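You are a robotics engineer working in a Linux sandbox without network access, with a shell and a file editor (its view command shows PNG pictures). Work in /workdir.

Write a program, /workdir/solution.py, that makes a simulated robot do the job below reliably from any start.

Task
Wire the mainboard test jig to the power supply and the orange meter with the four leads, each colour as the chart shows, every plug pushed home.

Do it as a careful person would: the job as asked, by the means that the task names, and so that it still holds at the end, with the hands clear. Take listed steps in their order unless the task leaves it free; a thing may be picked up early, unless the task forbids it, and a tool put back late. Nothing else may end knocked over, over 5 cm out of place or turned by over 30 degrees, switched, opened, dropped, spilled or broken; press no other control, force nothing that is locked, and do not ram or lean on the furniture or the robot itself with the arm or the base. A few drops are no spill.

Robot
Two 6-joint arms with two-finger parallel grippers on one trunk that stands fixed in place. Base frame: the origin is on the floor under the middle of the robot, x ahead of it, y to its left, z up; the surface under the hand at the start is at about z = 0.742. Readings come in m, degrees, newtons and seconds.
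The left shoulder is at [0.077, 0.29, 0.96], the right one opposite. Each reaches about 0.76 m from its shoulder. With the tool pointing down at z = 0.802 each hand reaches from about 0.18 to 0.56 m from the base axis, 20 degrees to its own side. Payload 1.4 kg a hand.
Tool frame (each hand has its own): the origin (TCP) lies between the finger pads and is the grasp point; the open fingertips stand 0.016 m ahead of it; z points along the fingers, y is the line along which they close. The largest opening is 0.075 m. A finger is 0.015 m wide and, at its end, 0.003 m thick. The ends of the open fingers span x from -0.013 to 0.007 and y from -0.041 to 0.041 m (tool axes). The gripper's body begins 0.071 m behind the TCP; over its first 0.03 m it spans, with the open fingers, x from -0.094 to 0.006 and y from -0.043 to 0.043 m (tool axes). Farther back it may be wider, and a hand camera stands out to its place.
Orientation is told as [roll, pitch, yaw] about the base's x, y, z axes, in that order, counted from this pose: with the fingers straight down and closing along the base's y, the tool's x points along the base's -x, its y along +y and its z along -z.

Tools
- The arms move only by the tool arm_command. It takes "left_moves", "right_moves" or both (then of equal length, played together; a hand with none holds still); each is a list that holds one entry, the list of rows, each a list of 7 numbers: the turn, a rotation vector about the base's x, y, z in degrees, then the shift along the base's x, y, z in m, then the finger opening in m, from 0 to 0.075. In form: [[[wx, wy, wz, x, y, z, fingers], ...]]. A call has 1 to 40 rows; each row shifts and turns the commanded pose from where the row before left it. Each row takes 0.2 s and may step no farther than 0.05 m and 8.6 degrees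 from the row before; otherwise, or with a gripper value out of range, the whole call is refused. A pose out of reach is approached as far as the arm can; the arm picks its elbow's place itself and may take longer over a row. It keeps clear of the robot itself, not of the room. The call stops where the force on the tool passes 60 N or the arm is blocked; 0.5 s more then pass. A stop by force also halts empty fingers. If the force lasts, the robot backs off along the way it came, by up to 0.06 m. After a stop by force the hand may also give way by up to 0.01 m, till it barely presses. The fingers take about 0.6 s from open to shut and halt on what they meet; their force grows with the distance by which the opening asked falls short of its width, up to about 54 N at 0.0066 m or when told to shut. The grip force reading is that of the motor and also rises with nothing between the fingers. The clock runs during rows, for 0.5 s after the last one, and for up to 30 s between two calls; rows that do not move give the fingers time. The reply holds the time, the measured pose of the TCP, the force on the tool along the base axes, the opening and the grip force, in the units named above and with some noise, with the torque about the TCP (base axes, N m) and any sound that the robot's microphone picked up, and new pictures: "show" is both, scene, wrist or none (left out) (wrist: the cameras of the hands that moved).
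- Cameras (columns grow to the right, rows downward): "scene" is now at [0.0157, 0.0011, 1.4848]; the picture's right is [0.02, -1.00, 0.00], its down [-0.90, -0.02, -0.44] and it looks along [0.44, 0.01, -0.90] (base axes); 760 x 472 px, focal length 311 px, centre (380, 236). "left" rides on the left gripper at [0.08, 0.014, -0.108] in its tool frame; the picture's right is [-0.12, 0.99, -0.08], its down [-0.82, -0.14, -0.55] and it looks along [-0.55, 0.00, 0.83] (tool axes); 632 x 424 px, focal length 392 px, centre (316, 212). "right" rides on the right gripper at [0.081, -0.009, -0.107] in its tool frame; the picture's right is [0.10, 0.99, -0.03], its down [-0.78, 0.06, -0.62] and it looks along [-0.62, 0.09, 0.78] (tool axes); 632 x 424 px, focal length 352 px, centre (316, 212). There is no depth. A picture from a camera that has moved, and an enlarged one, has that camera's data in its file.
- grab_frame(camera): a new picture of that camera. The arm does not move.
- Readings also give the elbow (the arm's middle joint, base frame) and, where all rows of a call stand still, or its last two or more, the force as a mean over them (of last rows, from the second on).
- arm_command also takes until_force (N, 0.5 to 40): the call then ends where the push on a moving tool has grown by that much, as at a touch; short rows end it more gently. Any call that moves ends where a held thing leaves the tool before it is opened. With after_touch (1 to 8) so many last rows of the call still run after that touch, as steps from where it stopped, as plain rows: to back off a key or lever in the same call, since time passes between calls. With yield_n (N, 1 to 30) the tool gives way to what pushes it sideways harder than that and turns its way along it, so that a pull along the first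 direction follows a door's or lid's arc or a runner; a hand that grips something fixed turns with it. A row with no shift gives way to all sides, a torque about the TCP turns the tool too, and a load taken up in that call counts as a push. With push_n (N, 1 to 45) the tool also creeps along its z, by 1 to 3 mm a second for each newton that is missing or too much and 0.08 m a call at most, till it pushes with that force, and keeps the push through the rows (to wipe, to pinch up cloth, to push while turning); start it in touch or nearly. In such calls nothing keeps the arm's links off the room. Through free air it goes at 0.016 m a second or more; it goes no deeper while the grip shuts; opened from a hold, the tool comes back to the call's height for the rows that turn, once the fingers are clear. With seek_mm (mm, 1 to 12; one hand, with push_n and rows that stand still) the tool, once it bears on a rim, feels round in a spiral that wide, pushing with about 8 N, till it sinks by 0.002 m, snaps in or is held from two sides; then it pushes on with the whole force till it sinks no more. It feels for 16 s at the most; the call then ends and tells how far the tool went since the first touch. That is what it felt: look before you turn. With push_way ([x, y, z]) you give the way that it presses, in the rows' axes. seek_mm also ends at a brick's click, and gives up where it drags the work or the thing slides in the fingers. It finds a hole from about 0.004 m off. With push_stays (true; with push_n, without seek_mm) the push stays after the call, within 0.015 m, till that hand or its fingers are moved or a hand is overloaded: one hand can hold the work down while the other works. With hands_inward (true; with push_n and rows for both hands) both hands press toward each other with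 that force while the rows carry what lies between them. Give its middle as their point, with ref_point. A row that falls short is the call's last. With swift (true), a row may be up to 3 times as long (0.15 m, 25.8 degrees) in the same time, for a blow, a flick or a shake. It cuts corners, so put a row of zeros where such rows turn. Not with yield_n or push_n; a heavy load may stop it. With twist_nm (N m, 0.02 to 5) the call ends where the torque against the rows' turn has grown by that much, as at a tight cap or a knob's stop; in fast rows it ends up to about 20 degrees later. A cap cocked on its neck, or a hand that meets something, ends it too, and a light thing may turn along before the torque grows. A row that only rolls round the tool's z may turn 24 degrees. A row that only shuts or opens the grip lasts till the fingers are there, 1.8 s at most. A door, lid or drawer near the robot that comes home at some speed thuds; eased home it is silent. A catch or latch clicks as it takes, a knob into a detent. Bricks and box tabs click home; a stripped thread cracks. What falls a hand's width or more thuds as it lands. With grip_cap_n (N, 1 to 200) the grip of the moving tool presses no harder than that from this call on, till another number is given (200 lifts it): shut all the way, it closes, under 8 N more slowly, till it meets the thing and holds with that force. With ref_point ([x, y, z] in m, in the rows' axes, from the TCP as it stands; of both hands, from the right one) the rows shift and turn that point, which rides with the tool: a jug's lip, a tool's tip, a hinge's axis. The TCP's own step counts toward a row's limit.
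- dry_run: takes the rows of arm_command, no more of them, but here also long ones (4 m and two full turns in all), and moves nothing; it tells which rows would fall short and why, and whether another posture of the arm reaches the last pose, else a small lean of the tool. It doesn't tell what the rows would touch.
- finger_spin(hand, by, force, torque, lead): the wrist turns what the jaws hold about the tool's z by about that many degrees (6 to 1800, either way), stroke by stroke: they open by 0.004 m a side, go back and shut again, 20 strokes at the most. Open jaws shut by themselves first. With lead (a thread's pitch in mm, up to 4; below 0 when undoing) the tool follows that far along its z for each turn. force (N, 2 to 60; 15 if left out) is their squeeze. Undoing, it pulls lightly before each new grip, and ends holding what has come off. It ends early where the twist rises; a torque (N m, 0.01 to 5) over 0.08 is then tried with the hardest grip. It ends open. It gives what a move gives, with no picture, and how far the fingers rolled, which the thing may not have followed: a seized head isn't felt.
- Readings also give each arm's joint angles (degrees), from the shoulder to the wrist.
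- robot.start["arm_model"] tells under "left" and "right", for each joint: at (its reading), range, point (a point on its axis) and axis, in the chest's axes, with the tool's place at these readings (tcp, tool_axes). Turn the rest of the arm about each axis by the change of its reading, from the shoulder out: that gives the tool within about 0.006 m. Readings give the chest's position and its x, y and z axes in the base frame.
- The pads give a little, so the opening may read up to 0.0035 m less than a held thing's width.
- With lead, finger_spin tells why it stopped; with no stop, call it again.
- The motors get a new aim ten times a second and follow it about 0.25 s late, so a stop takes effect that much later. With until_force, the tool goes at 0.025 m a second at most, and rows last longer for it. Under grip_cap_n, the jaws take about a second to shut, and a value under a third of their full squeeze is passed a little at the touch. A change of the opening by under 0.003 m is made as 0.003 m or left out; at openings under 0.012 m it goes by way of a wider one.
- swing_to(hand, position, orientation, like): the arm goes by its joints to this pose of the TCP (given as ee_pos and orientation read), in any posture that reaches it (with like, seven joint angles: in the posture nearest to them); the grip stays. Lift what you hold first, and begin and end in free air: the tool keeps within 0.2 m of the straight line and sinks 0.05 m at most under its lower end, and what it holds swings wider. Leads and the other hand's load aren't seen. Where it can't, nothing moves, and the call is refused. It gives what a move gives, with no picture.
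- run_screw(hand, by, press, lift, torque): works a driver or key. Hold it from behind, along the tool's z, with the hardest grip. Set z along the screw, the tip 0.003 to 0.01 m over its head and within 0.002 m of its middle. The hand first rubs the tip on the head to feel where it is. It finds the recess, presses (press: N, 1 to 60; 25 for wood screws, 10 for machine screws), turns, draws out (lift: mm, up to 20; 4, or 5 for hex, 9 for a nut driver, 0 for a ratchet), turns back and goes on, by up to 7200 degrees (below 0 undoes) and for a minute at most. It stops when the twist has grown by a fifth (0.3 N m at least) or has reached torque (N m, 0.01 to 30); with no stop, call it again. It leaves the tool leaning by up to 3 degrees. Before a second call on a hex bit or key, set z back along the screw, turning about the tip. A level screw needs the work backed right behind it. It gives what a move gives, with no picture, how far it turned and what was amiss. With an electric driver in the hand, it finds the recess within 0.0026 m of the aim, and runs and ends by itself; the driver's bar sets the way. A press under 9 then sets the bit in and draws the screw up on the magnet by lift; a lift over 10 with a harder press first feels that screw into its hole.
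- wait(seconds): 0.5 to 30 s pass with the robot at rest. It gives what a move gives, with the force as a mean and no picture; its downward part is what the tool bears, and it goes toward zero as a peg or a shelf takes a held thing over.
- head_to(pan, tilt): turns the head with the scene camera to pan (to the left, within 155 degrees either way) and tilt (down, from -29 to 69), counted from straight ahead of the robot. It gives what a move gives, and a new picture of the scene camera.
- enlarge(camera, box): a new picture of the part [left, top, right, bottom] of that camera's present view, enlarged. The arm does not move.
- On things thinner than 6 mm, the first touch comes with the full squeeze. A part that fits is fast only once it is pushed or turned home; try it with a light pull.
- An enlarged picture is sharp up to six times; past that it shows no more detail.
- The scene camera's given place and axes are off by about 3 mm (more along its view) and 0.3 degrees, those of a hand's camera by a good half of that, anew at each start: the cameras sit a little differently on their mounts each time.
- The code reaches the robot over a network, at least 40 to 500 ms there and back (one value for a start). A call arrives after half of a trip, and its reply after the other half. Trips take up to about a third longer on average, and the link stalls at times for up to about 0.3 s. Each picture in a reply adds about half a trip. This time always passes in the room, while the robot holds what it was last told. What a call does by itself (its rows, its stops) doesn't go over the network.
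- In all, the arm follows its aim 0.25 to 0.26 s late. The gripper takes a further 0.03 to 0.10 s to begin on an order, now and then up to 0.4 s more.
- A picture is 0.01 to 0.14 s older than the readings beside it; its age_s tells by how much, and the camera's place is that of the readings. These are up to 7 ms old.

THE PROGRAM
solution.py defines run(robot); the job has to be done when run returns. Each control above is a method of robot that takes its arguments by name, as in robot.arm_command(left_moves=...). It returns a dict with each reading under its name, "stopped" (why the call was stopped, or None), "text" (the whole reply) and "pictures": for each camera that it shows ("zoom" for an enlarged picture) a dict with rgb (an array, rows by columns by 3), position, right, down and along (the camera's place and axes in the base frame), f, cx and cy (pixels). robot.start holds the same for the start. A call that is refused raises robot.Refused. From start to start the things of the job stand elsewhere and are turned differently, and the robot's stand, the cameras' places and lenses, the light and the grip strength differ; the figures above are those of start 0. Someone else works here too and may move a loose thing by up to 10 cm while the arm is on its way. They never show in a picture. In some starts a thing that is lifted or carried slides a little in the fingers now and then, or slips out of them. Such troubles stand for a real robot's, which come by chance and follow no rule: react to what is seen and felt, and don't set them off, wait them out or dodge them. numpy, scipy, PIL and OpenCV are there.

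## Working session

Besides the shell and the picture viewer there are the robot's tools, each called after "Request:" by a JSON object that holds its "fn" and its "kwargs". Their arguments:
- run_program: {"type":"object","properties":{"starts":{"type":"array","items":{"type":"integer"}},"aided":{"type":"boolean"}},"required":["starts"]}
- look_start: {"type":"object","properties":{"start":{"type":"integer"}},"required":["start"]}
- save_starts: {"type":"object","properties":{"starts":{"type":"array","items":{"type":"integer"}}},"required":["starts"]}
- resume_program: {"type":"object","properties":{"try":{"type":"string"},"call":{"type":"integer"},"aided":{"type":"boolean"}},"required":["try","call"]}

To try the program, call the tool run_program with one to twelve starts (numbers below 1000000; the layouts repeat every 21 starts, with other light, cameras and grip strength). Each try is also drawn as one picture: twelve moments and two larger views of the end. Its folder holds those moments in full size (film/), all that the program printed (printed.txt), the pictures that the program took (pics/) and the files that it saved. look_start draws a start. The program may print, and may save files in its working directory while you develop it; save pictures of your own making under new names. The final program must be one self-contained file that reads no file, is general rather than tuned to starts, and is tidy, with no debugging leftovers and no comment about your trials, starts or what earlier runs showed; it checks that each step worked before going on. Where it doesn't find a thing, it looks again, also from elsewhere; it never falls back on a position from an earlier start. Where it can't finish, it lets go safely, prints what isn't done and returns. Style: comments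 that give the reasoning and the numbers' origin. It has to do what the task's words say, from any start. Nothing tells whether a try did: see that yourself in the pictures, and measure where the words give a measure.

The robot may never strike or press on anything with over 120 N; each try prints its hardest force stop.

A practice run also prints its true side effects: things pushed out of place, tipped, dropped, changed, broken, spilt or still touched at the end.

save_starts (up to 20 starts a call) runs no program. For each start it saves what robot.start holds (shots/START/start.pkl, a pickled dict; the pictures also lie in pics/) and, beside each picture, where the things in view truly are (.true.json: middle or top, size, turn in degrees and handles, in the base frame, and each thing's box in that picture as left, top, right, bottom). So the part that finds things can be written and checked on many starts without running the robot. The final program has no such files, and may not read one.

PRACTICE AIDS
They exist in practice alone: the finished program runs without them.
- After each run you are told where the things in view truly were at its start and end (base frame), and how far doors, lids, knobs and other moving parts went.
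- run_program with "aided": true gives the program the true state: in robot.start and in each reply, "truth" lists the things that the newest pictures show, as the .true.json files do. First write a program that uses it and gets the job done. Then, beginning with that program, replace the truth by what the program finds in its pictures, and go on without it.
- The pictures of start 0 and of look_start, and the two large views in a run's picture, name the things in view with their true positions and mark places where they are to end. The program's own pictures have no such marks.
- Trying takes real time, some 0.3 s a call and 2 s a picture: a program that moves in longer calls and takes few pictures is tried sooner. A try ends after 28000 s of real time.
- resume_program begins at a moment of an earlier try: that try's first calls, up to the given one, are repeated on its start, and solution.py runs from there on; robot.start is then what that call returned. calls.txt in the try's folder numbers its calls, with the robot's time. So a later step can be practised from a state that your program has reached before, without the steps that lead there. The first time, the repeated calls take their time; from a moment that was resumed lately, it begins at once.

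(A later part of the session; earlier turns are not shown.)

View /workdir/view/a.png

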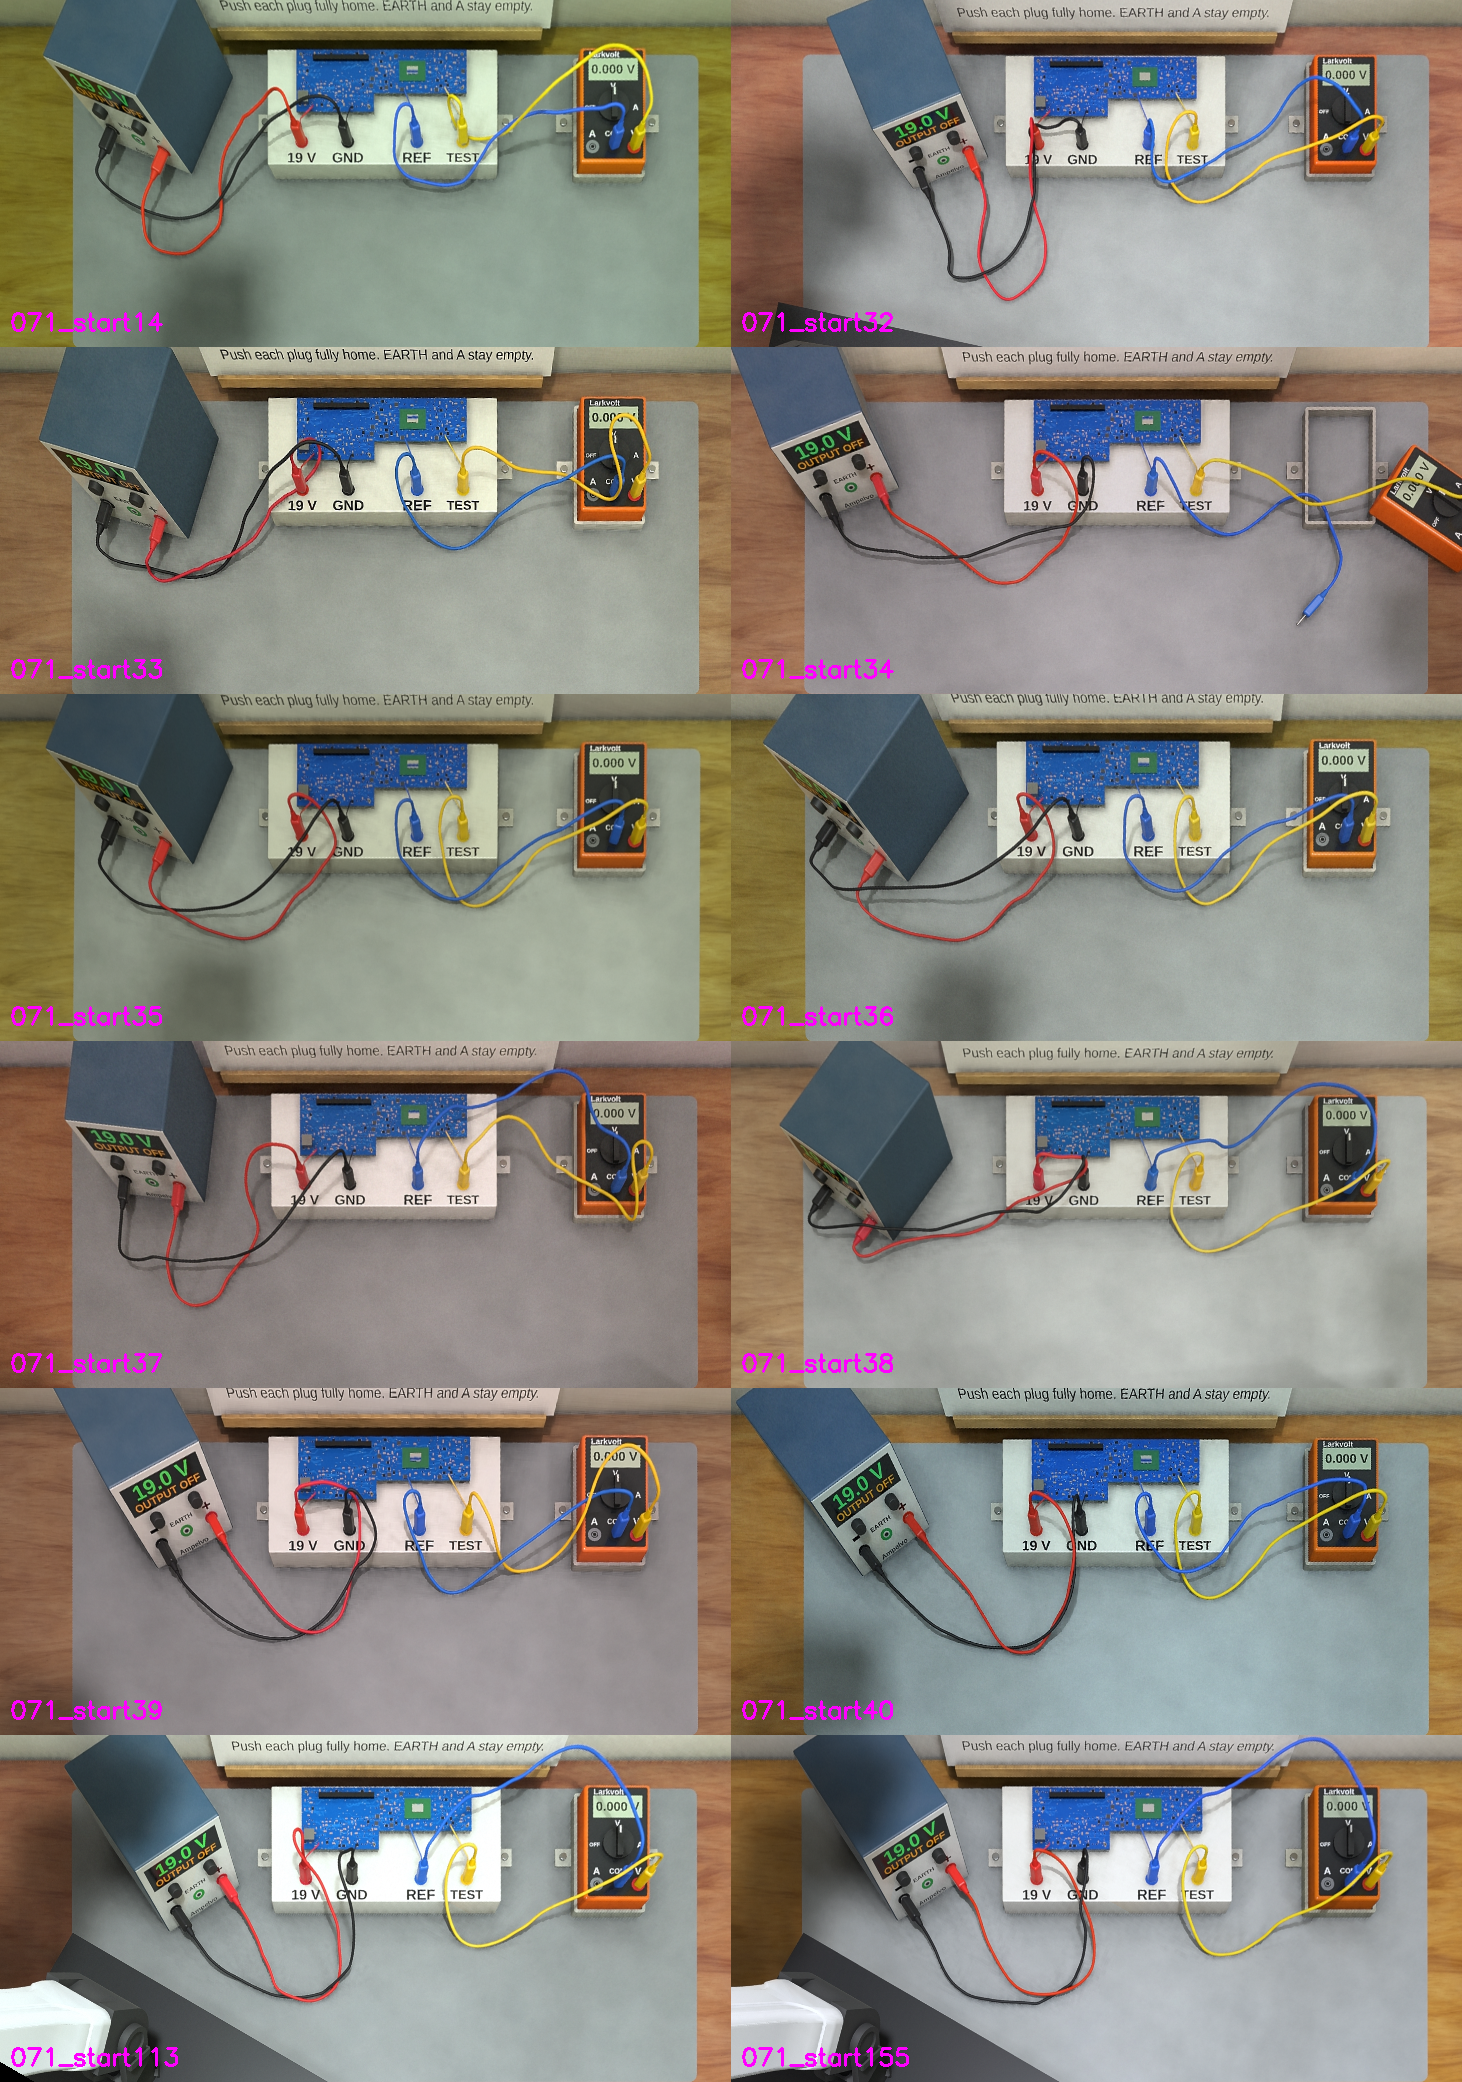

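```bash
cd /workdir && ls && cp -r src old/src_071 && wc -l src/* && cat runs/071_start34/printed.txt | head -150
```

```text
acc.py
cal_all.py
cal_lin.py
cal_new.py
cal_play.py
cal_pnp.py
cal_sel.py
cal_sel2.py
cal_sel3.py
cal_sel4.py
cal_sel5.py
cal_sel6.py
cal_sel7.py
cal_sel8.py
cal_sel9.py
cal_val.py
calls.py
dev
e1.py
e2.py
e67.py
e68.py
e69.py
e70.py
e71.py
e72.py
e73.py
ed.py
ends.py
final.py
fr.py
hang.py
ins.py
last.sh
mk.sh
mkfinal.sh
mont.py
near.py
old
p.sh
pics
recal.py
recal2.py
recal3.py
recal4.py
rows.py
runs
seg.sh
shots
sm.sh
solution.py
src
start0
surv.py
sw.py
t1.py
t10.py
t11.py
t12.py
t13.py
t14.py
t15.py
t16.py
t17.py
t18.py
t19.py
t2.py
t20.py
t21.py
t22.py
t23.py
t24.py
t25.py
t26.py
t27.py
t28.py
t29.py
t3.py
t30.py
t31.py
t32.py
t4.py
t40.py
t41.py
t42.py
t43.py
t44.py
t45.py
t46.py
t47.py
t5.py
t6.py
t7.py
t8.py
t9.py
tcol.py
tr.sh
view
   178 src/a_geom.py
   105 src/b_kin.py
   142 src/c_arm.py
   168 src/d_see.py
   314 src/e_bench.py
   143 src/f_plan.py
   136 src/g_calib.py
    58 src/h_hold.py
   420 src/i_skill.py
   343 src/j_job.py
  2007 total
mount [-4.3942 -2.382   5.9812]
mount [-0.4833  0.2202  1.1138]
cal 0.49515643279025395 0.004419633418921786
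KEPT s0 at call 96 t 0 cpu 25
   task jig 19 V [-0.21 -0.04] 85 crowd 0 0.0
   task jig 19 V [ 0.21 -0.02] 267 crowd 0 0.0
   task jig GND [ 0.16 -0.22] 268 crowd 0 1.0
   task jig GND [-0.25 -0.19] 139 crowd 0 1.0
   task jig REF [ 0.34 -0.09] 313 crowd 0 1.0
   task jig REF [-0.08 -0.12] 58 crowd 0 1.0
   task jig TEST [ 0.39 -0.05] 261 crowd 0 2.2
   task jig TEST [-0.04 -0.06] 79 crowd 0 3.8
jig GND black [-0.25 -0.19] ('left', 0.0, array([0.87, 0.  , 0.48]))
  touch -4 [-0.4  0.5 -2.5] [-3.4, 1.9, 4.0]
  grip 0.0104 [-1.2 -0.5 -2.4] [-3.8, 1.7, 2.5]
  dangle [ 0.16 -0.14  0.54] [-0. -0.  0.] [-0.04 -0.01 -0.01] [-62.  28.  38.  23.  -3. 108.] -0.06
  dangle [-0.32 -0.15  0.51] [ 0. -0.  0.] [-0.03 -0.04 -0.01] [ -0. -30. 101.  21.  21. 110.] -0.08
  dangle [-0.29 -0.15  0.36] [ 0.  0. -0.] [-0.04 -0.03  0.  ] [ -2. -24. 112.  30.  29. 112.] -0.44
  dangle [-0.11 -0.12  0.21] [ 0.  0. -0.] [-0.04 -0.03 -0.01] [-41.   8. 104.  25.  -8. 108.] -0.76
  ring plain 0.84 [0.5 1.6 0. ] [ 0.8  1.3 -0.3]
    press [ -4   0 -10] 0 0 [ -4.2   0.  -10. ] [-2.  0. -1.]
    press [ -2   0 -10] 0 0 [ -1.5  -0.4 -10.2] [-2.  1. -2.]
    press [  0   0 -10] 0 0 [-0.6  0.1 -9. ] [-2.  0. -0.]
    press [  2   0 -10] 0 0 [-0.4 -1.2 -7.5] [-3.  0. -2.]
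    press [  4   0 -10] 0 0 [-0.5 -1.  -6.4] [-4.  1. -3.]
    press [ -0.5   0.  -10. ] 2.5 0 [-0.3 -2.2 -7.5] [-0. -1.  3.]
    press [ -0.5   0.  -10. ] 2.5 0 [-0.3 -2.2 -7.6] [-2.  0.  4.]
    press [-0.5  0.  -8.6] 2.5 0 [ 0.1 -1.9 -7.5] [-4.  0. -2.]
    press [-0.5  0.1 -7.2] 2.5 0 [ 0.4 -0.6 -6.9] [-7.  1. -6.]
    press [ 0.4 -0.6 -6.9] 4 0 [ 1.1  0.3 -5.6] [-7. -1. -2.]
    press [-2.   0.1 -7.2] 0 0 [-1.7  1.4 -4.6] [ 1. -1. -1.]
    press [-0.5  0.1 -7.2] 2.5 0 [-0.  -0.8 -5.7] [-4.  0. -2.]
    press [-0.5  0.4 -5.8] 2.5 0 [ 0.2  0.1 -5.6] [-5.  0. -4.]
    press [-0.5  0.4 -4.4] 2.5 0 [ 0.1  0.1 -5. ] [-4.  1. -5.]
    press [-0.5  0.4 -3. ] 2.5 0 [ 0.4  0.1 -3.6] [-6.  1. -5.]
    press [-0.5  0.3 -1.6] 2.5 0 [ 0.5  0.3 -2.3] [-4.  0. -3.]
    press [-0.5  0.2 -0.2] 2.5 0 [ 1.3  0.5 -1.4] [-2. -0. -2.]
    press [-0.5  0.1  1.2] 2.5 0 [ 2.5  0.4 -0.6] [-2. -1. -2.]
    press [-0.5  0.1  2.6] 2.5 0 [ 3.7  0.5 -0. ] [-2.  0. -4.]
    rolls -8.0 6.0
    press [ 3.7  0.5 -0. ] 5 0 [ 8.4 -0.3 -0.7] [-1. -1.  5.]
    press [ 8.4  0.5 -0. ] 5 0 [11.1 -0.3 -0.9] [-5. -2. -1.]
    press [11.1  0.5 -0. ] 5 0 [14.3  0.  -0.7] [-8.  0. -6.]
  [149] heard snap stopped None
    press [14.3  0.5 -0. ] 5 0 [16.4 -0.1 -0.7] [-6. -1. -1.]
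    press [14.3 -0.1  0.4] 1.5 0 [14.4 -0.6  0.3] [-3.  0. -4.]
KEPT s1 at call 161 t 0 cpu 46
   task jig 19 V [-0.21 -0.04] 85 crowd 4 3.9
   task jig 19 V [ 0.21 -0.02] 267 crowd 0 2.2
   task jig REF [ 0.34 -0.09] 313 crowd 0 1.0
   task jig REF [-0.08 -0.12] 58 crowd 0 1.0
   task jig TEST [ 0.39 -0.05] 261 crowd 0 2.2
   task jig TEST [-0.04 -0.06] 79 crowd 88 6.8
jig REF blue [ 0.34 -0.09] ('right', 0.1, array([-0.64,  0.  ,  0.77]))
  touch -4 [-0.3 -1.1 -1. ] [-16.1, 10.0, 29.0]
  grip 0.0104 [ 3.4 -0.8  0.3] [-0.8, 3.3, 6.0]
  dangle [-0.08 -0.12  0.54] [-0. -0.  0.] [-0.03 -0.   -0.03] [43. -0. 62. 24. 17. 19.] 0.03
  dangle [ 0.32 -0.17  0.51] [-0. -0.  0.] [-0.03  0.01 -0.03] [-18. -36.  86.  41.   2.  -1.] -0.03
  dangle [ 0.29 -0.16  0.36] [ 0. -0. -0.] [-0.04  0.   -0.02] [ -8. -40. 112.  35.   5.  -8.] -0.31
  dangle [ 0.11 -0.12  0.21] [-0. -0. -0.] [-0.04 -0.02 -0.01] [ 21.  -7. 114.  23.   2.   1.] -0.67
  ring blue 0.92 [-0.7  0.2  0. ] [-0.7  0.2 -0.2]
    press [ -4   0 -10] 0 0 [-4.  -1.2 -9.8] [-1. -1.  0.]
    press [ -2   0 -10] 0 0 [-2.7 -1.2 -9.4] [-0. -2. -0.]
    press [  0   0 -10] 0 0 [-1.5 -0.9 -9.1] [-3. -1. -1.]
    press [  2   0 -10] 0 0 [-1.  -1.  -8.6] [-4. -2. -2.]
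    press [ -1.   0. -10.] 2.5 0 [-0.7 -1.5 -9.1] [-6.  3. -3.]
    press [ -1.   0. -10.] 2.5 0 [-0.7 -1.5 -9.1] [-6.  3. -3.]
    press [-1.   0.  -8.6] 2.5 0 [-0.8 -1.6 -8.9] [-5. -2. -3.]
    press [-1.   0.1 -7.2] 2.5 0 [-1.  -1.3 -7.7] [-5. -1. -2.]
    press [-1.   0.5 -5.8] 2.5 0 [-0.7 -1.  -6.6] [-5. -1. -4.]
    press [-1.   0.8 -4.4] 2.5 0 [-0.6 -0.8 -5.3] [-6.  1. -4.]
    press [-1.  1. -3.] 2.5 0 [-0.8 -1.  -3.7] [-5. -3. -4.]
    press [-1.   1.4 -1.6] 2.5 0 [-0.8 -0.5 -1.9] [-6.  2. -3.]
    press [-1.   1.6 -0.2] 2.5 0 [ 1.5 -0.1 -0.6] [-1. -0.  0.]
    press [-1.   1.7  1.2] 2.5 0 [2.9 0.  0.1] [-3.  2. -1.]
    press [-1.   1.7  2.6] 2.5 0 [ 3.1 -0.   0.8] [-1. -1. -2.]
    press [-1.   1.7  4. ] 2.5 0 [ 3.3 -0.   1.4] [-2.  3. -4.]
    press [-1.   1.7  5.4] 2.5 0 [ 4.4 -0.3  1.8] [-3.  3. -5.]
    rolls -8.0 6.0
    press [ 4.4 -0.3  1.8] 5 0 [ 9.6 -0.8  0.2] [-3. -4.  1.]
    press [ 9.6 -0.3  1.8] 5 0 [11.4 -0.9  0.4] [-7. -3. -2.]
    press [11.4 -0.3  1.8] 5.4 0 [12.6 -1.   0.7] [-7. -4. -2.]
  [212] heard snap stopped None
    press [12.6 -0.3  1.8] 6.1 0 [15.1 -1.2  0. ] [-8. -4. -1.]
    press [13.7 -1.2  1.7] 1.5 0 [13.1 -0.2  1.4] [-4.  2. -3.]
KEPT s2 at call 224 t 0 cpu 62
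   task jig 19 V [-0.21 -0.04] 85 crowd 0 3.7
   task jig 19 V [ 0.21 -0.02] 267 crowd 4 3.8
   task jig TEST [ 0.39 -0.05] 261 crowd 0 2.2
   task jig TEST [-0.04 -0.06] 78 crowd 144 6.9
jig TEST yellow [ 0.39 -0.05] ('right', 0.2, array([-0.64,  0.  ,  0.77]))
  touch -4 [-1.3 -1.7  0. ] [-3.1, 2.8, 6.7]
  grip 0.0104 [-0.1 -1.7  0.7] [2.4, 2.2, 3.9]
  dangle [ 0.08 -0.1   0.72] [ 0.  0. -0.] [-0.01  0.04 -0.02] [36.  5. 26. 38. 63. 45.] 0.17
  dangle [ 0.35 -0.1   0.51] [ 0. -0.  0.] [ 0.    0.03 -0.03] [ -7. -19.  79.  36.  58.  38.] -0.06
  dangle [ 0.33 -0.1   0.36] [-0.  0.  0.] [-0.01  0.03 -0.03] [  0. -16.  98.  37.  65.  38.] -0.22
  dangle [ 0.16 -0.11  0.21] [ 0.  0. -0.] [-0.04  0.02 -0.02] [ 27.   8. 102.  42.  59.  36.] -0.46
  ring yellow 0.8 [-0.2  0.7  0. ] [-0.1  0.7 -0.2]
    press [ -4   0 -10] 0 0 [ -3.1  -1.  -10.5] [-2. -2. -1.]
    press [ -2   0 -10] 0 0 [ -1.3  -0.8 -10.7] [-3. -3. -0.]
    press [  0   0 -10] 0 0 [-0.9 -1.6 -9.5] [-4. -3. -2.]
    press [  2   0 -10] 0 0 [-0.6 -1.6 -8.4] [-6. -2. -1.]
    press [ -0.6   0.  -10. ] 2.5 0 [-0.1 -1.3 -9.2] [-6. -1. -1.]
    press [ -0.6   0.  -10. ] 2.5 0 [-0.2 -1.4 -9.1] [-6. -0. -2.]
    press [-0.6  0.1 -8.6] 2.5 0 [-0.3 -1.5 -8.8] [-7.  3. -2.]
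    press [-0.6  0.2 -7.2] 2.5 0 [-0.2 -1.7 -8.4] [-5. -2. -3.]
    press [-0.6  0.3 -5.8] 2.5 0 [-0.  -1.3 -7.1] [-7. -1. -4.]
    press [-0.6  0.7 -4.4] 2.5 0 [ 0.  -1.2 -5.5] [-6. -3. -3.]
    press [-0.6  1.2 -3. ] 2.5 0 [ 0.  -1.1 -5.1] [-6. -2. -3.]
    press [-0.6  1.3 -1.6] 2.5 0 [ 0.1 -0.5 -3.4] [-7. -2. -4.]
    press [-0.6  1.5 -0.2] 2.5 0 [-0.  -0.1 -2.3] [-7. -3. -5.]
    press [-0.6  1.6  1.2] 2.5 0 [ 2.5 -1.2  0.2] [-4. -1. -0.]
    press [-0.6  2.1  2.6] 2.5 0 [ 2.7 -1.2  0.4] [-3. -3. -2.]
    press [-0.6  2.2  4. ] 2.5 0 [ 3.1 -1.3  0.6] [-4. -3. -3.]
    press [-0.6  2.3  5.4] 2.5 0 [ 3.7 -1.5  1.2] [-5. -3. -5.]
    rolls -6.0 8.0
    press [ 3.7 -1.5  1.2] 5 0 [ 8.6 -0.9 -1.5] [-5. -2. -0.]
    press [ 8.6 -1.5  1.2] 5 0 [10.6 -1.8 -0.6] [-8. -2. -2.]
    press [10.6 -1.5  1.2] 5.2 0 [11.7 -1.6 -0.5] [-8. -3. -2.]
    press [11.7 -1.5  1.2] 6 0 [12.6 -2.1  0. ] [-11.   3.  -5.]
    press [12.6 -1.5  1.2] 7 0 [13.7 -2.  -0.4] [-12.  -2.  -3.]
    press [13.7 -1.5  1.2] 8.2 0 [15.  -2.1 -0.7] [-14.  -3.  -3.]
  [278] heard snap stopped None
    press [15.  -1.5  1.2] 9.5 0 [17.2 -2.6 -0.7] [-15.  -3.  -3.]
    press [15.1 -2.6  1.9] 1.5 0 [14.6 -2.   1.3] [-7.  1. -6.]
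KEPT s3 at call 290 t 0 cpu 74
   task jig 19 V [ 0.21 -0.02] 257 crowd 4 4.1
   task jig 19 V [-0.21 -0.04] 73 crowd 0 3.7
jig 19 V red [-0.21 -0.04] None
  stage left 1.93 0 [-0.208 -0.041 -0.286 -0.083] 73 53
  touch -4 [-1.1  1.2 -0.9] [1.5, -1.6, 7.1]
  grip 0.0104 [-1.8  1.7 -0.5] [2.6, -2.2, 5.9]
  touch 2 [-1.  -0.1  0.8] [-0.5, 0.5, 2.3]
KEPT s4 at call 328 t 0 cpu 82
   task jig 19 V [-0.29 -0.08] 49 crowd 0 3.1
   task jig 19 V [ 0.12 -0.05] 236 crowd 100 8.4
jig 19 V red [-0.29 -0.08] ('left', 0.0, array([0.87, 0.  , 0.48]))
  touch -4 [-0.4  0.3 -3. ] [-3.2, 1.1, 3.1]
  grip 0.0106 [ 0.7 -0.5 -2.9] [-2.0, 2.1, 1.2]
  dangle [-0.04 -0.1   0.72] [ 0. -0.  0.] [-0.02 -0.04 -0.  ] [-54.  21.  26.  15. -39. 107.] 0.34
  dangle [-0.35 -0.19  0.51] [-0.  0. -0.] [ 0.01 -0.05 -0.01] [-28. -33. 105.  16. -55. 103.] -0.01
  dangle [-0.32 -0.18  0.36] [-0.  0.  0.] [ 0.01 -0.05 -0.01] [-32. -32. 131.   2. -55.  99.] -0.14
  dangle [-0.16 -0.13  0.21] [ 0.  0. -0.] [-0.01 -0.04 -0.02] [-52.  13. 114.   9. -61.  84.] -0.38
  ring red 0.83 [-0.1  1.6  0. ] [ 0.5  1.1 -0.5]
    press [ -4   0 -10] 0 0 [ -2.5   0.6 -11.2] [-2.  0. -2.]
    press [ -2   0 -10] 0 0 [ -1.8   0.8 -10.2] [-2.  1. -1.]
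    press [  0   0 -10] 0 0 [-1.3 -0.9 -8.6] [-3.  1. -3.]
    press [  2   0 -10] 0 0 [-1.3 -0.9 -6.5] [-4.  1. -4.]
    press [ -1.3   0.  -10. ] 2.5 0 [-1.3 -0.9 -7. ] [-1. -0.  3.]
    press [ -1.3   0.  -10. ] 2.5 0 [-1.3 -0.9 -7. ] [-1. -0.  4.]
```

```bash
cd /workdir && cat src/j_job.py
```

```text
# ---------------------------------------------------------------- the job


# `lifts` are the places over which a loose lead is to be held up. `options` are the good ways into the socket, and
# `insertion` is the one to take, or None if the plug is first to be laid ready for them.
Task = namedtuple('Task', 'cost name plug lifts options insertion')


class Job:
    """Chooses and takes the steps."""

    def __init__(self, robot):
        self.link = Link(robot)
        self.bench = Bench(self.link)
        self.pilots = [Pilot(Arm(self.link, side), self.bench) for side in ('left', 'right')]
        self.pilots[0].mate, self.pilots[1].mate = self.pilots[::-1]
        self.random = np.random.default_rng(0)
        self.wiring, self.tries, self.wipes, self.turns = {}, Counter(), Counter(), 0
        self.failures = Counter()       # for each socket, how many of the latest tries in a row have gone wrong

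    def look(self, points, focal, understand):
        """Take pictures of the points until they are understood, with the head turned another way each time."""
        for pan in (0, 20, -20):
            try:
                return understand(self.bench.photograph(points, focal, pan))
            except Failed as trouble:
                print(f'Looking again: {trouble}.')
        raise Failed('the pictures could not be made sense of')

    def prepare(self):
        """Find the devices, read the chart and calibrate. That corrects the bench's height, so all is located anew."""
        bench = self.bench
        for pilot in self.pilots:
            pilot.arm.move([Arm.PARK])
            calibrate_mount(pilot.arm)
        ahead = np.transpose(grid(np.arange(0.2, 0.76, 0.05), np.arange(-0.55, 0.56, 0.05), [bench.height]))
        self.look(ahead, 1150, bench.find_fixtures)
        self.wiring = self.look(bench.chart.points()[::50, ::50], 700, bench.read_chart)
        self.survey()
        calibrate(self.pilots, bench)
        self.look([bench.sockets[name].panel.origin for name in SOCKET_NAMES[3:]], 1150, bench.find_fixtures)
        self.survey()
        bench.supply_home = bench.supply

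    def survey(self):
        self.look(self.bench.ground().points()[::50, ::50], 1150, self.bench.survey)

    def partner(self, name):
        """The socket for the other end of the same lead."""
        return next(other for other in self.wiring if self.wiring[other] == self.wiring[name] and other != name)

    def side(self, name):
        """-1 for a socket whose lead goes to the supply on the left, 1 if it goes to the meter on the right."""
        return -1 if 'supply' in name + self.partner(name) else 1

    def open_sockets(self):
        """The sockets whose turn it is. The jig is screwed down and comes first; the light meter comes last,
        when little is left to do that could pull at it. A socket that keeps failing is put off, then given up."""
        def rank(name):
            return self.tries[name] // 8, ['jig', 'supply', 'meter'].index(name.split()[0])

        names = [name for name in self.wiring if name not in self.bench.wired and self.tries[name] < 16]
        return [name for name in names if rank(name) == min(map(rank, names))]

    def trail(self, name):
        """Points from which a lead is to hang on its way to this socket, so that its lower plug comes to lie in the
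        open on the lead's own side, with the cable straight and in front of the devices."""
        bench, colour = self.bench, self.wiring[name]
        places = self.random.uniform(MAT.low, MAT.high, (3000, 3)) * [1, 1, 0]
        spots = bench.frame.world(places[self.side(name) * places[:, 0] > 0.1])
        front = pierce(bench.sockets[name].panel.world([0, -0.11, 0]), UP, bench.frame)
        free = bench.free_ground(colour, np.linspace(spots, (spots + front) / 2, 10))
        cost = 5 * np.maximum(0.06 - free[0], 0) + np.maximum(0.03 - free, 0).mean(0)
        cost += np.abs(norm(spots - front) - 0.28) - 0.3 * np.abs(bench.frame.local(spots)[:, 0])
        cost += 3 * np.maximum(0.14 - norm(spots - bench.supply.origin), 0)     # its tall case would bar the hand
        spot = spots[cost.argmin()]
        return [spot + along * (front - spot) + height * LEAD_LENGTH * UP
                for along, height in ((0, 1.1), (0.1, 0.78), (0.75, 0.45))]

    def resting_places(self, plug, options=()):
        """Poses on the mat round a plug, as middles and azimuths, and the cost of its lying there.

        A plug springs back by about 0.02 m and 25 degrees when it is let go. So it is not enough that one of
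        the insertions can take it as it is laid: the poses round that one have to do too."""
        bench = self.bench
        x, _, z = bench.frame.local(plug.middle)
        starts = np.maximum(MAT.low[:2], [x - 0.3, -1]) + self.random.uniform(0, 0.025, 2)
        ranges = (np.arange(starts[0], min(x + 0.3, MAT.high[0]), 0.025), np.arange(starts[1], MAT.high[1], 0.025),
                  plug.azimuth + np.arange(0, 360, 20) * DEG)
        xs, ys, azimuths = grid(*ranges)
        middles, ready = bench.frame.world(np.c_[xs, ys, z + 0 * xs]), np.zeros(len(xs), bool)
        for option in options:
            ready[~ready] = can_take(option.pilot, option.hold, middles[~ready], azimuths[~ready])
        costs = 60 * np.maximum(0.04 - bench.free_ground(plug.colour, middles), 0)
        costs += 100 * np.maximum(0.03 - bench.slack(plug.colour, middles), 0)
        # The wider blur leads toward good poses that one move does not reach.
        for weight, blur in ((6, [0.8, 0.8, 1.25]), (3, [4, 1, 3])):
            chance = ndimage.gaussian_filter(ready.reshape([len(values) for values in ranges]) * 1.0, blur,
                                             mode=['constant', 'constant', 'wrap'])
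            costs += weight * (1 - chance.ravel())
        return middles, azimuths, costs

    def cable_costs(self, plug, middles):
        """What the way that its cable lies adds to the cost of moving the plug to each of these places."""
        course = self.bench.course(plug)
        # Beyond its first 0.16 m the cable will stay where it lies, and the plug should not be laid on it.
        costs = sum(8 * np.maximum(0.035 - norm(middles - point), 0) for point in course[200::10])
        # A loop that hangs over the bench's edge takes up any slack that it is given, and draws the plugs after it.
        for far_side in course[self.bench.overhangs(course)][-1:]:
            costs = costs + 100 * np.maximum(norm(plug.middle - far_side) + 0.04 - norm(middles - far_side), 0)
        return costs

    def choose_place(self, pilot, hold, plug, places):
        """The cost and the pose of the best of the resting places in which this hold can lay the plug."""
        middles, azimuths, costs = places
        # A plug that is led pin first draws its cable straight behind it, and then stays as it is laid.
        shifts = middles - plug.middle - 0.05 * heading(azimuths)
        costs = costs + 6 * norm(shifts) - 6 * np.minimum((shifts * heading(azimuths)).sum(1), 0)
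        costs += 0.4 * wrapped(azimuths - plug.azimuth) ** 2
        held = middles + hold.origin[0] * heading(azimuths)
        costs += 60 * np.maximum(0.02 + MAT.distance(self.bench.frame.local(held)), 0)
        costs += 100 * np.maximum(-hold.origin[0] - self.bench.slack(plug.colour, held), 0)
        for some in np.array_split(np.argsort(costs), 20)[:12]:
            some = some[can_take(pilot, hold, middles[some], azimuths[some])]
            if len(some):
                return costs[some[0]], Frame.level(middles[some[0]], azimuths[some[0]])
        return np.inf, None

    def grips(self, plug):
        """Ways to take hold of a lead's end, as (cost, the plug as if its cable were straight, how far behind it)."""
        bench, course = self.bench, self.bench.course(plug)

        def cost(point, azimuth, width):
            misses = sum(norm(miss - point) < 0.02 for miss in bench.misses)
            return bench.crowding(plug.colour, point, azimuth, width) / 30 + 3 * misses

        grips = [(cost(plug.middle, plug.azimuth, PLUG_WIDTH), plug, 0)] if plug.score else []
        seen = sample(bench.maps[plug.colour], bench.ground().pixel(course))
        lengths = np.cumsum(norm(np.diff(course, axis=0)))
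        # What is missing of a lead whose plug does not show may hang over the bench's edge. An arch takes up 0.045 m.
        missing = LEAD_LENGTH - 0.045 * len(bench.anchors(plug.colour)) - lengths.max(initial=0)
        hidden = 0 if plug.score else np.clip(missing, 0, 0.12)
        for i in range(15, len(course) - 15, 8):
            back, azimuth = lengths[i] + hidden, azimuth_of(course[i - 15] - course[i + 15])
            if 0.035 < lengths[i] < 0.19 and seen[i - 15:i + 15].mean() > 0.8:
                grips.append((1 + 15 * back + cost(course[i], azimuth, 4 * MM),
                              plug._replace(middle=course[i] + back * heading(azimuth), azimuth=azimuth), back))
        return grips

    def lay_ready(self, plug, options, whim):
        """Move a plug that cannot be taken for its socket as it lies, by its body or else by its cable.

        `whim` is how much chance may add to the cost of each way of doing that."""
        ways = [(cost + 0.01 * abs(lean) + whim * self.random.random(), pilot, end, back,
                 hold_at(lean * DEG, camera_ahead, back, self.bench.scale * PLUG_WIDTH))
                for cost, end, back in self.grips(plug)
                for pilot, camera_ahead, lean in itertools.product(self.pilots, (True, False), (0, 25, -25))]
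        middles, azimuths, costs = self.resting_places(plug, options)
        places, plans = (middles, azimuths, costs + self.cable_costs(plug, middles)), []
        for cost, pilot, end, back, hold in sorted(ways, key=lambda way: way[0]):
            if len(plans) < 8 and can_take(pilot, hold, end.middle, [end.azimuth])[0]:
                more, place = self.choose_place(pilot, hold, end, places)
                plans.append((cost + more, pilot, end, back, hold, place))
        cost, pilot, end, back, hold, place = min(plans, key=lambda plan: plan[0], default=[None] * 6)
        if not place:
            print('  rake')  #D
            return rake(self.pilots, plug)
        print('  stage', pilot.arm.side, round(cost, 2), round(back, 3), self.bench.frame.local([end.middle, place.origin])[:, :2].ravel().round(3), round(end.azimuth / DEG), round(azimuth_of(place.axes[:, 0]) / DEG))  #D
        pick(pilot, end, hold, CABLE_READS if back else PLUG_READS)
        lay_down(pilot, place)

    def turn_to(self, colour):
        """Tell the pilots which lead is being worked on."""
        for pilot in self.pilots:
            pilot.colour = colour

    def options(self, name):
        """The good ways into a socket, the best first. Each failure makes the choice wider."""
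        self.turn_to(self.wiring[name])
        toward = unit(self.bench.sockets[self.partner(name)].panel.origin - self.bench.sockets[name].panel.origin)
        options = sorted((option for pilot in self.pilots for option in insertions(pilot, name, toward)),
                         key=lambda option: option.cost)
        return [option for option in options if option.cost < options[0].cost + 1 + 0.3 * self.tries[name]]

    def supply_turn(self, names):
        """By how much the supply has to be turned for a hand to get at these sockets.

        In all it stays within 22 degrees and 0.044 m of where it stood, clear of the 30 and 0.05 that are allowed."""
        bench, supply, costs = self.bench, self.bench.supply, {}
        for angle in np.array([0, -4, 4, -8, 8, -14, 14]) * DEG:
            bench.place_supply(supply @ Frame.level(SUPPLY_PIVOT, angle) @ Frame.level(-SUPPLY_PIVOT, 0))
            shift, turned = bench.strayed(bench.supply)
            if not costs or (costs[0] > 4 and self.turns < 5 and turned < 22 * DEG and norm(shift) < 0.044):
                worst = max(min((option.cost for option in self.options(name)), default=20) for name in names)
                costs[angle] = worst + (angle != 0) * (2.5 + 4 * abs(angle) + 300 * max(norm(shift) - 0.03, 0))
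        bench.place_supply(supply)
        return min(costs, key=costs.get)

    def lifts(self, plug, trail):
        """The places over which a loose lead is held: first over where it comes free last, then along its trail."""
        free = self.bench.uncovered(plug)
        covered = len(free) < len(self.bench.course(plug))
        # Cables that lie on this one ride up on its far plug by a hand's length before they slide off,
        # and that should be well away from the bench's edge.
        x, y, _ = self.bench.frame.local(free[-1])
        return [self.bench.frame.world([x, np.clip(y, -0.14, -0.1), LEAD_LENGTH + 0.07 + 0.18 * covered]), *trail]

    def reluctance(self, name, plug):
        """How much speaks for leaving this plug and socket till later."""
        bench, course = self.bench, self.bench.course(plug)
        covered = 1 - len(bench.uncovered(plug)) / len(course)
        cost = (covered > 0) + 4 * covered + 0.5 * self.tries[name] + self.failures[name]
        # Of two sockets, the one goes first that the other's lead will arch over.
        cost += {'jig GND': 1, 'jig REF': 1, 'meter V': 3}.get(name, 0)
        # A lead that hangs over the bench's edge is taken up early, by the end that is nearer to that.
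        cost -= np.mean(np.cumsum(bench.overhangs(course)) > 0)
        # A plug in front of the supply goes before another one is plugged in above it.
        return cost - 3 * ('supply' in name and norm(plug.middle - bench.supply.origin) < 0.08)

    def tasks(self, name):
        """What could be done next for this socket with each loose plug of its colour."""
        bench, colour, options = self.bench, self.wiring[name], self.options(name)
        trail = [] if bench.anchors(colour) else self.trail(name)
        for plug in bench.plugs:
            if plug.colour != colour or not options:
                continue
            lifts = trail and self.lifts(plug, trail)
            crowding = bench.crowding(colour, plug.middle, plug.azimuth, PLUG_WIDTH)
            cost = self.reluctance(name, plug) + min(crowding / 30, 3)      # 30 mm2 are a centimetre of cable
            print('   task', name, bench.frame.local(plug.middle)[:2].round(2), round(plug.azimuth / DEG), 'crowd', crowding, round(cost, 1))  #D
            # An arm that has to stretch beyond 0.5 m cannot hold a lead up as high as it should.
            extras = np.array([option.cost + sum(10 * max(norm((spot - option.pilot.arm.foot)[:2]) - 0.5, 0)
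                                                 for spot in lifts) for option in options])
            good = [option._replace(cost=extra) for option, extra in zip(options, extras - extras.min()) if extra < 2]
            # Where it has failed twice running, the plug had better lie somewhere else.
            yield Task(cost + (-1 if self.failures[name] % 3 == 2 else 2), name, plug, lifts, good, None)
            for option in good:
                if (plug.score and crowding <= 20 + 10 * self.tries[name] and
                        can_take(option.pilot, option.hold, plug.middle, [plug.azimuth])[0]):
                    # After a failure chance has a say, so that the same thing is not tried over and over.
                    extra = self.random.uniform(0, 2) if self.failures[name] else option.cost
                    yield Task(cost + (option.cost + extra) / 2, name, plug, lifts, good, option)

    def work_on(self, task):
        """Plug the task's socket, or else lay its plug ready for that."""
        bench, name, insertion = self.bench, task.name, task.insertion
        self.turn_to(task.plug.colour)
        print(name, task.plug.colour, bench.frame.local(task.plug.middle)[:2].round(2), insertion and (insertion.pilot.arm.side, round(insertion.cost, 1), insertion.hold.axes[0].round(2)))  #D
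        cable = 'supply' not in name and self.wipes[name] < 2 and bench.cable_over(name, task.plug.colour)
        if cable:       # what still seems to lie there after two wipes arches high above the socket
            self.wipes[name] += 1
            print('  wipe', cable)  #D
            return wipe_off(self.pilots, *cable)
        if not insertion:
            return self.lay_ready(task.plug, task.options, whim=0.3 + min(self.failures[name], 3))
        pilot = insertion.pilot
        pick(pilot, task.plug, insertion.hold, PLUG_READS)
        # The leads lie woven together, and would hook into each other once both their ends were in. So a loose
        # one is peeled up, lifted free, and trailed down again on its own side on the way to the socket.
        for top in task.lifts:
            dangle(pilot, top)
        hole = sight_socket(insertion, name)
        # Only the supply can have been moved. Once a new survey has confirmed its place, the pin may feel for it.
        if hole is None and 'supply' in name and self.tries[name] % 2:
            raise Failed('it was not seen where it had been')
        if pilot.arm.read('grip_width') < PLUG_READS[0]:
            raise Failed('the plug has slipped from the fingers')
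        pin = Pin(insertion, bench.sockets[name].panel.origin if hole is None else hole, 5 + self.tries[name] / 3)
        bench.snapped[name] = pin.insert(twist=40 if 'supply' in name else 14)
        bench.wired[name] = task.plug.colour

    def put_down(self, pilot):
        """Lay what the hand holds on free ground nearby."""
        if pilot.arm.grip(0) < CABLE_READS[0]:
            pilot.hold = None
            return
        held = pilot.arm.frame() @ pilot.hold.inverse()
        below = pierce(held.origin, UP, self.bench.ground().frame)
        plug = Plug(pilot.colour, below, azimuth_of(held.axes[:, 1]) - 90 * DEG, 1)
        _, place = self.choose_place(pilot, pilot.hold, plug, self.resting_places(plug))
        if not place:
            raise Failed(f'no place was found for the {pilot.colour} lead')
        lay_down(pilot, place)

    def clear_away(self):
        """Lay down whatever is held, and park. A hand that cannot lay its lead down lets go where it is."""
        for attempt, pilot in itertools.product(range(6), self.pilots):
            try:
                if pilot.hold and attempt < 3:
                    self.put_down(pilot)
                if pilot.arm.opening == 0:
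                    pilot.arm.grip(JAW_GAP)
                pilot.hold = None
                if not pilot.parked():
                    pilot.hop(Arm.PARK)
            except Failed as trouble:
                print(f'Clearing away: {trouble}.')

    def step(self):
        """Do the most promising thing for the sockets whose turn it is."""
        names = self.open_sockets()
        angle = 'supply' in names[0] and self.supply_turn(names)
        tasks = [] if angle else [task for name in names for task in self.tasks(name)]
        task = min(tasks, key=lambda task: task.cost, default=None)
        name = task.name if task else names[0]
        self.tries[name] += 1
        try:
            if angle:
                print('turning supply', angle / DEG)  #D
                self.turns += 1
                turn_supply(self.pilots, angle)
            elif task:
                self.work_on(task)
            else:
                raise Failed('neither arm reaches it')
            self.failures[name] = 0
        except Failed as trouble:
            self.failures[name] += 1
            print(f'{name}: {trouble}.')
        self.clear_away()
        self.survey()

    def report(self):
        """Print what is not done."""
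        doubts = [f'{name} has no plug' if name not in self.bench.wired else
                  f'the plug in {name} was not heard to snap home' if not self.bench.snapped[name] else
                  f'the plug in {name} was not seen at the end' if name in self.bench.unseen else None
                  for name in self.wiring] or ['the chart was not read']
        if self.bench.supply_home:
            shift, turned = self.bench.strayed(self.bench.supply)
            doubts.append((norm(shift) > 0.05 or turned > 30 * DEG) and 'the supply has been pushed out of place')
        print(f"Not done: {'; '.join(filter(None, doubts))}." if any(doubts) else 'All eight plugs are home.')


def run(robot):
    job = Job(robot)
    try:
        job.prepare()
        while job.open_sockets():
            job.step()
    except Failed as trouble:
        print(f'Giving up: {trouble}.')
    job.report()
```

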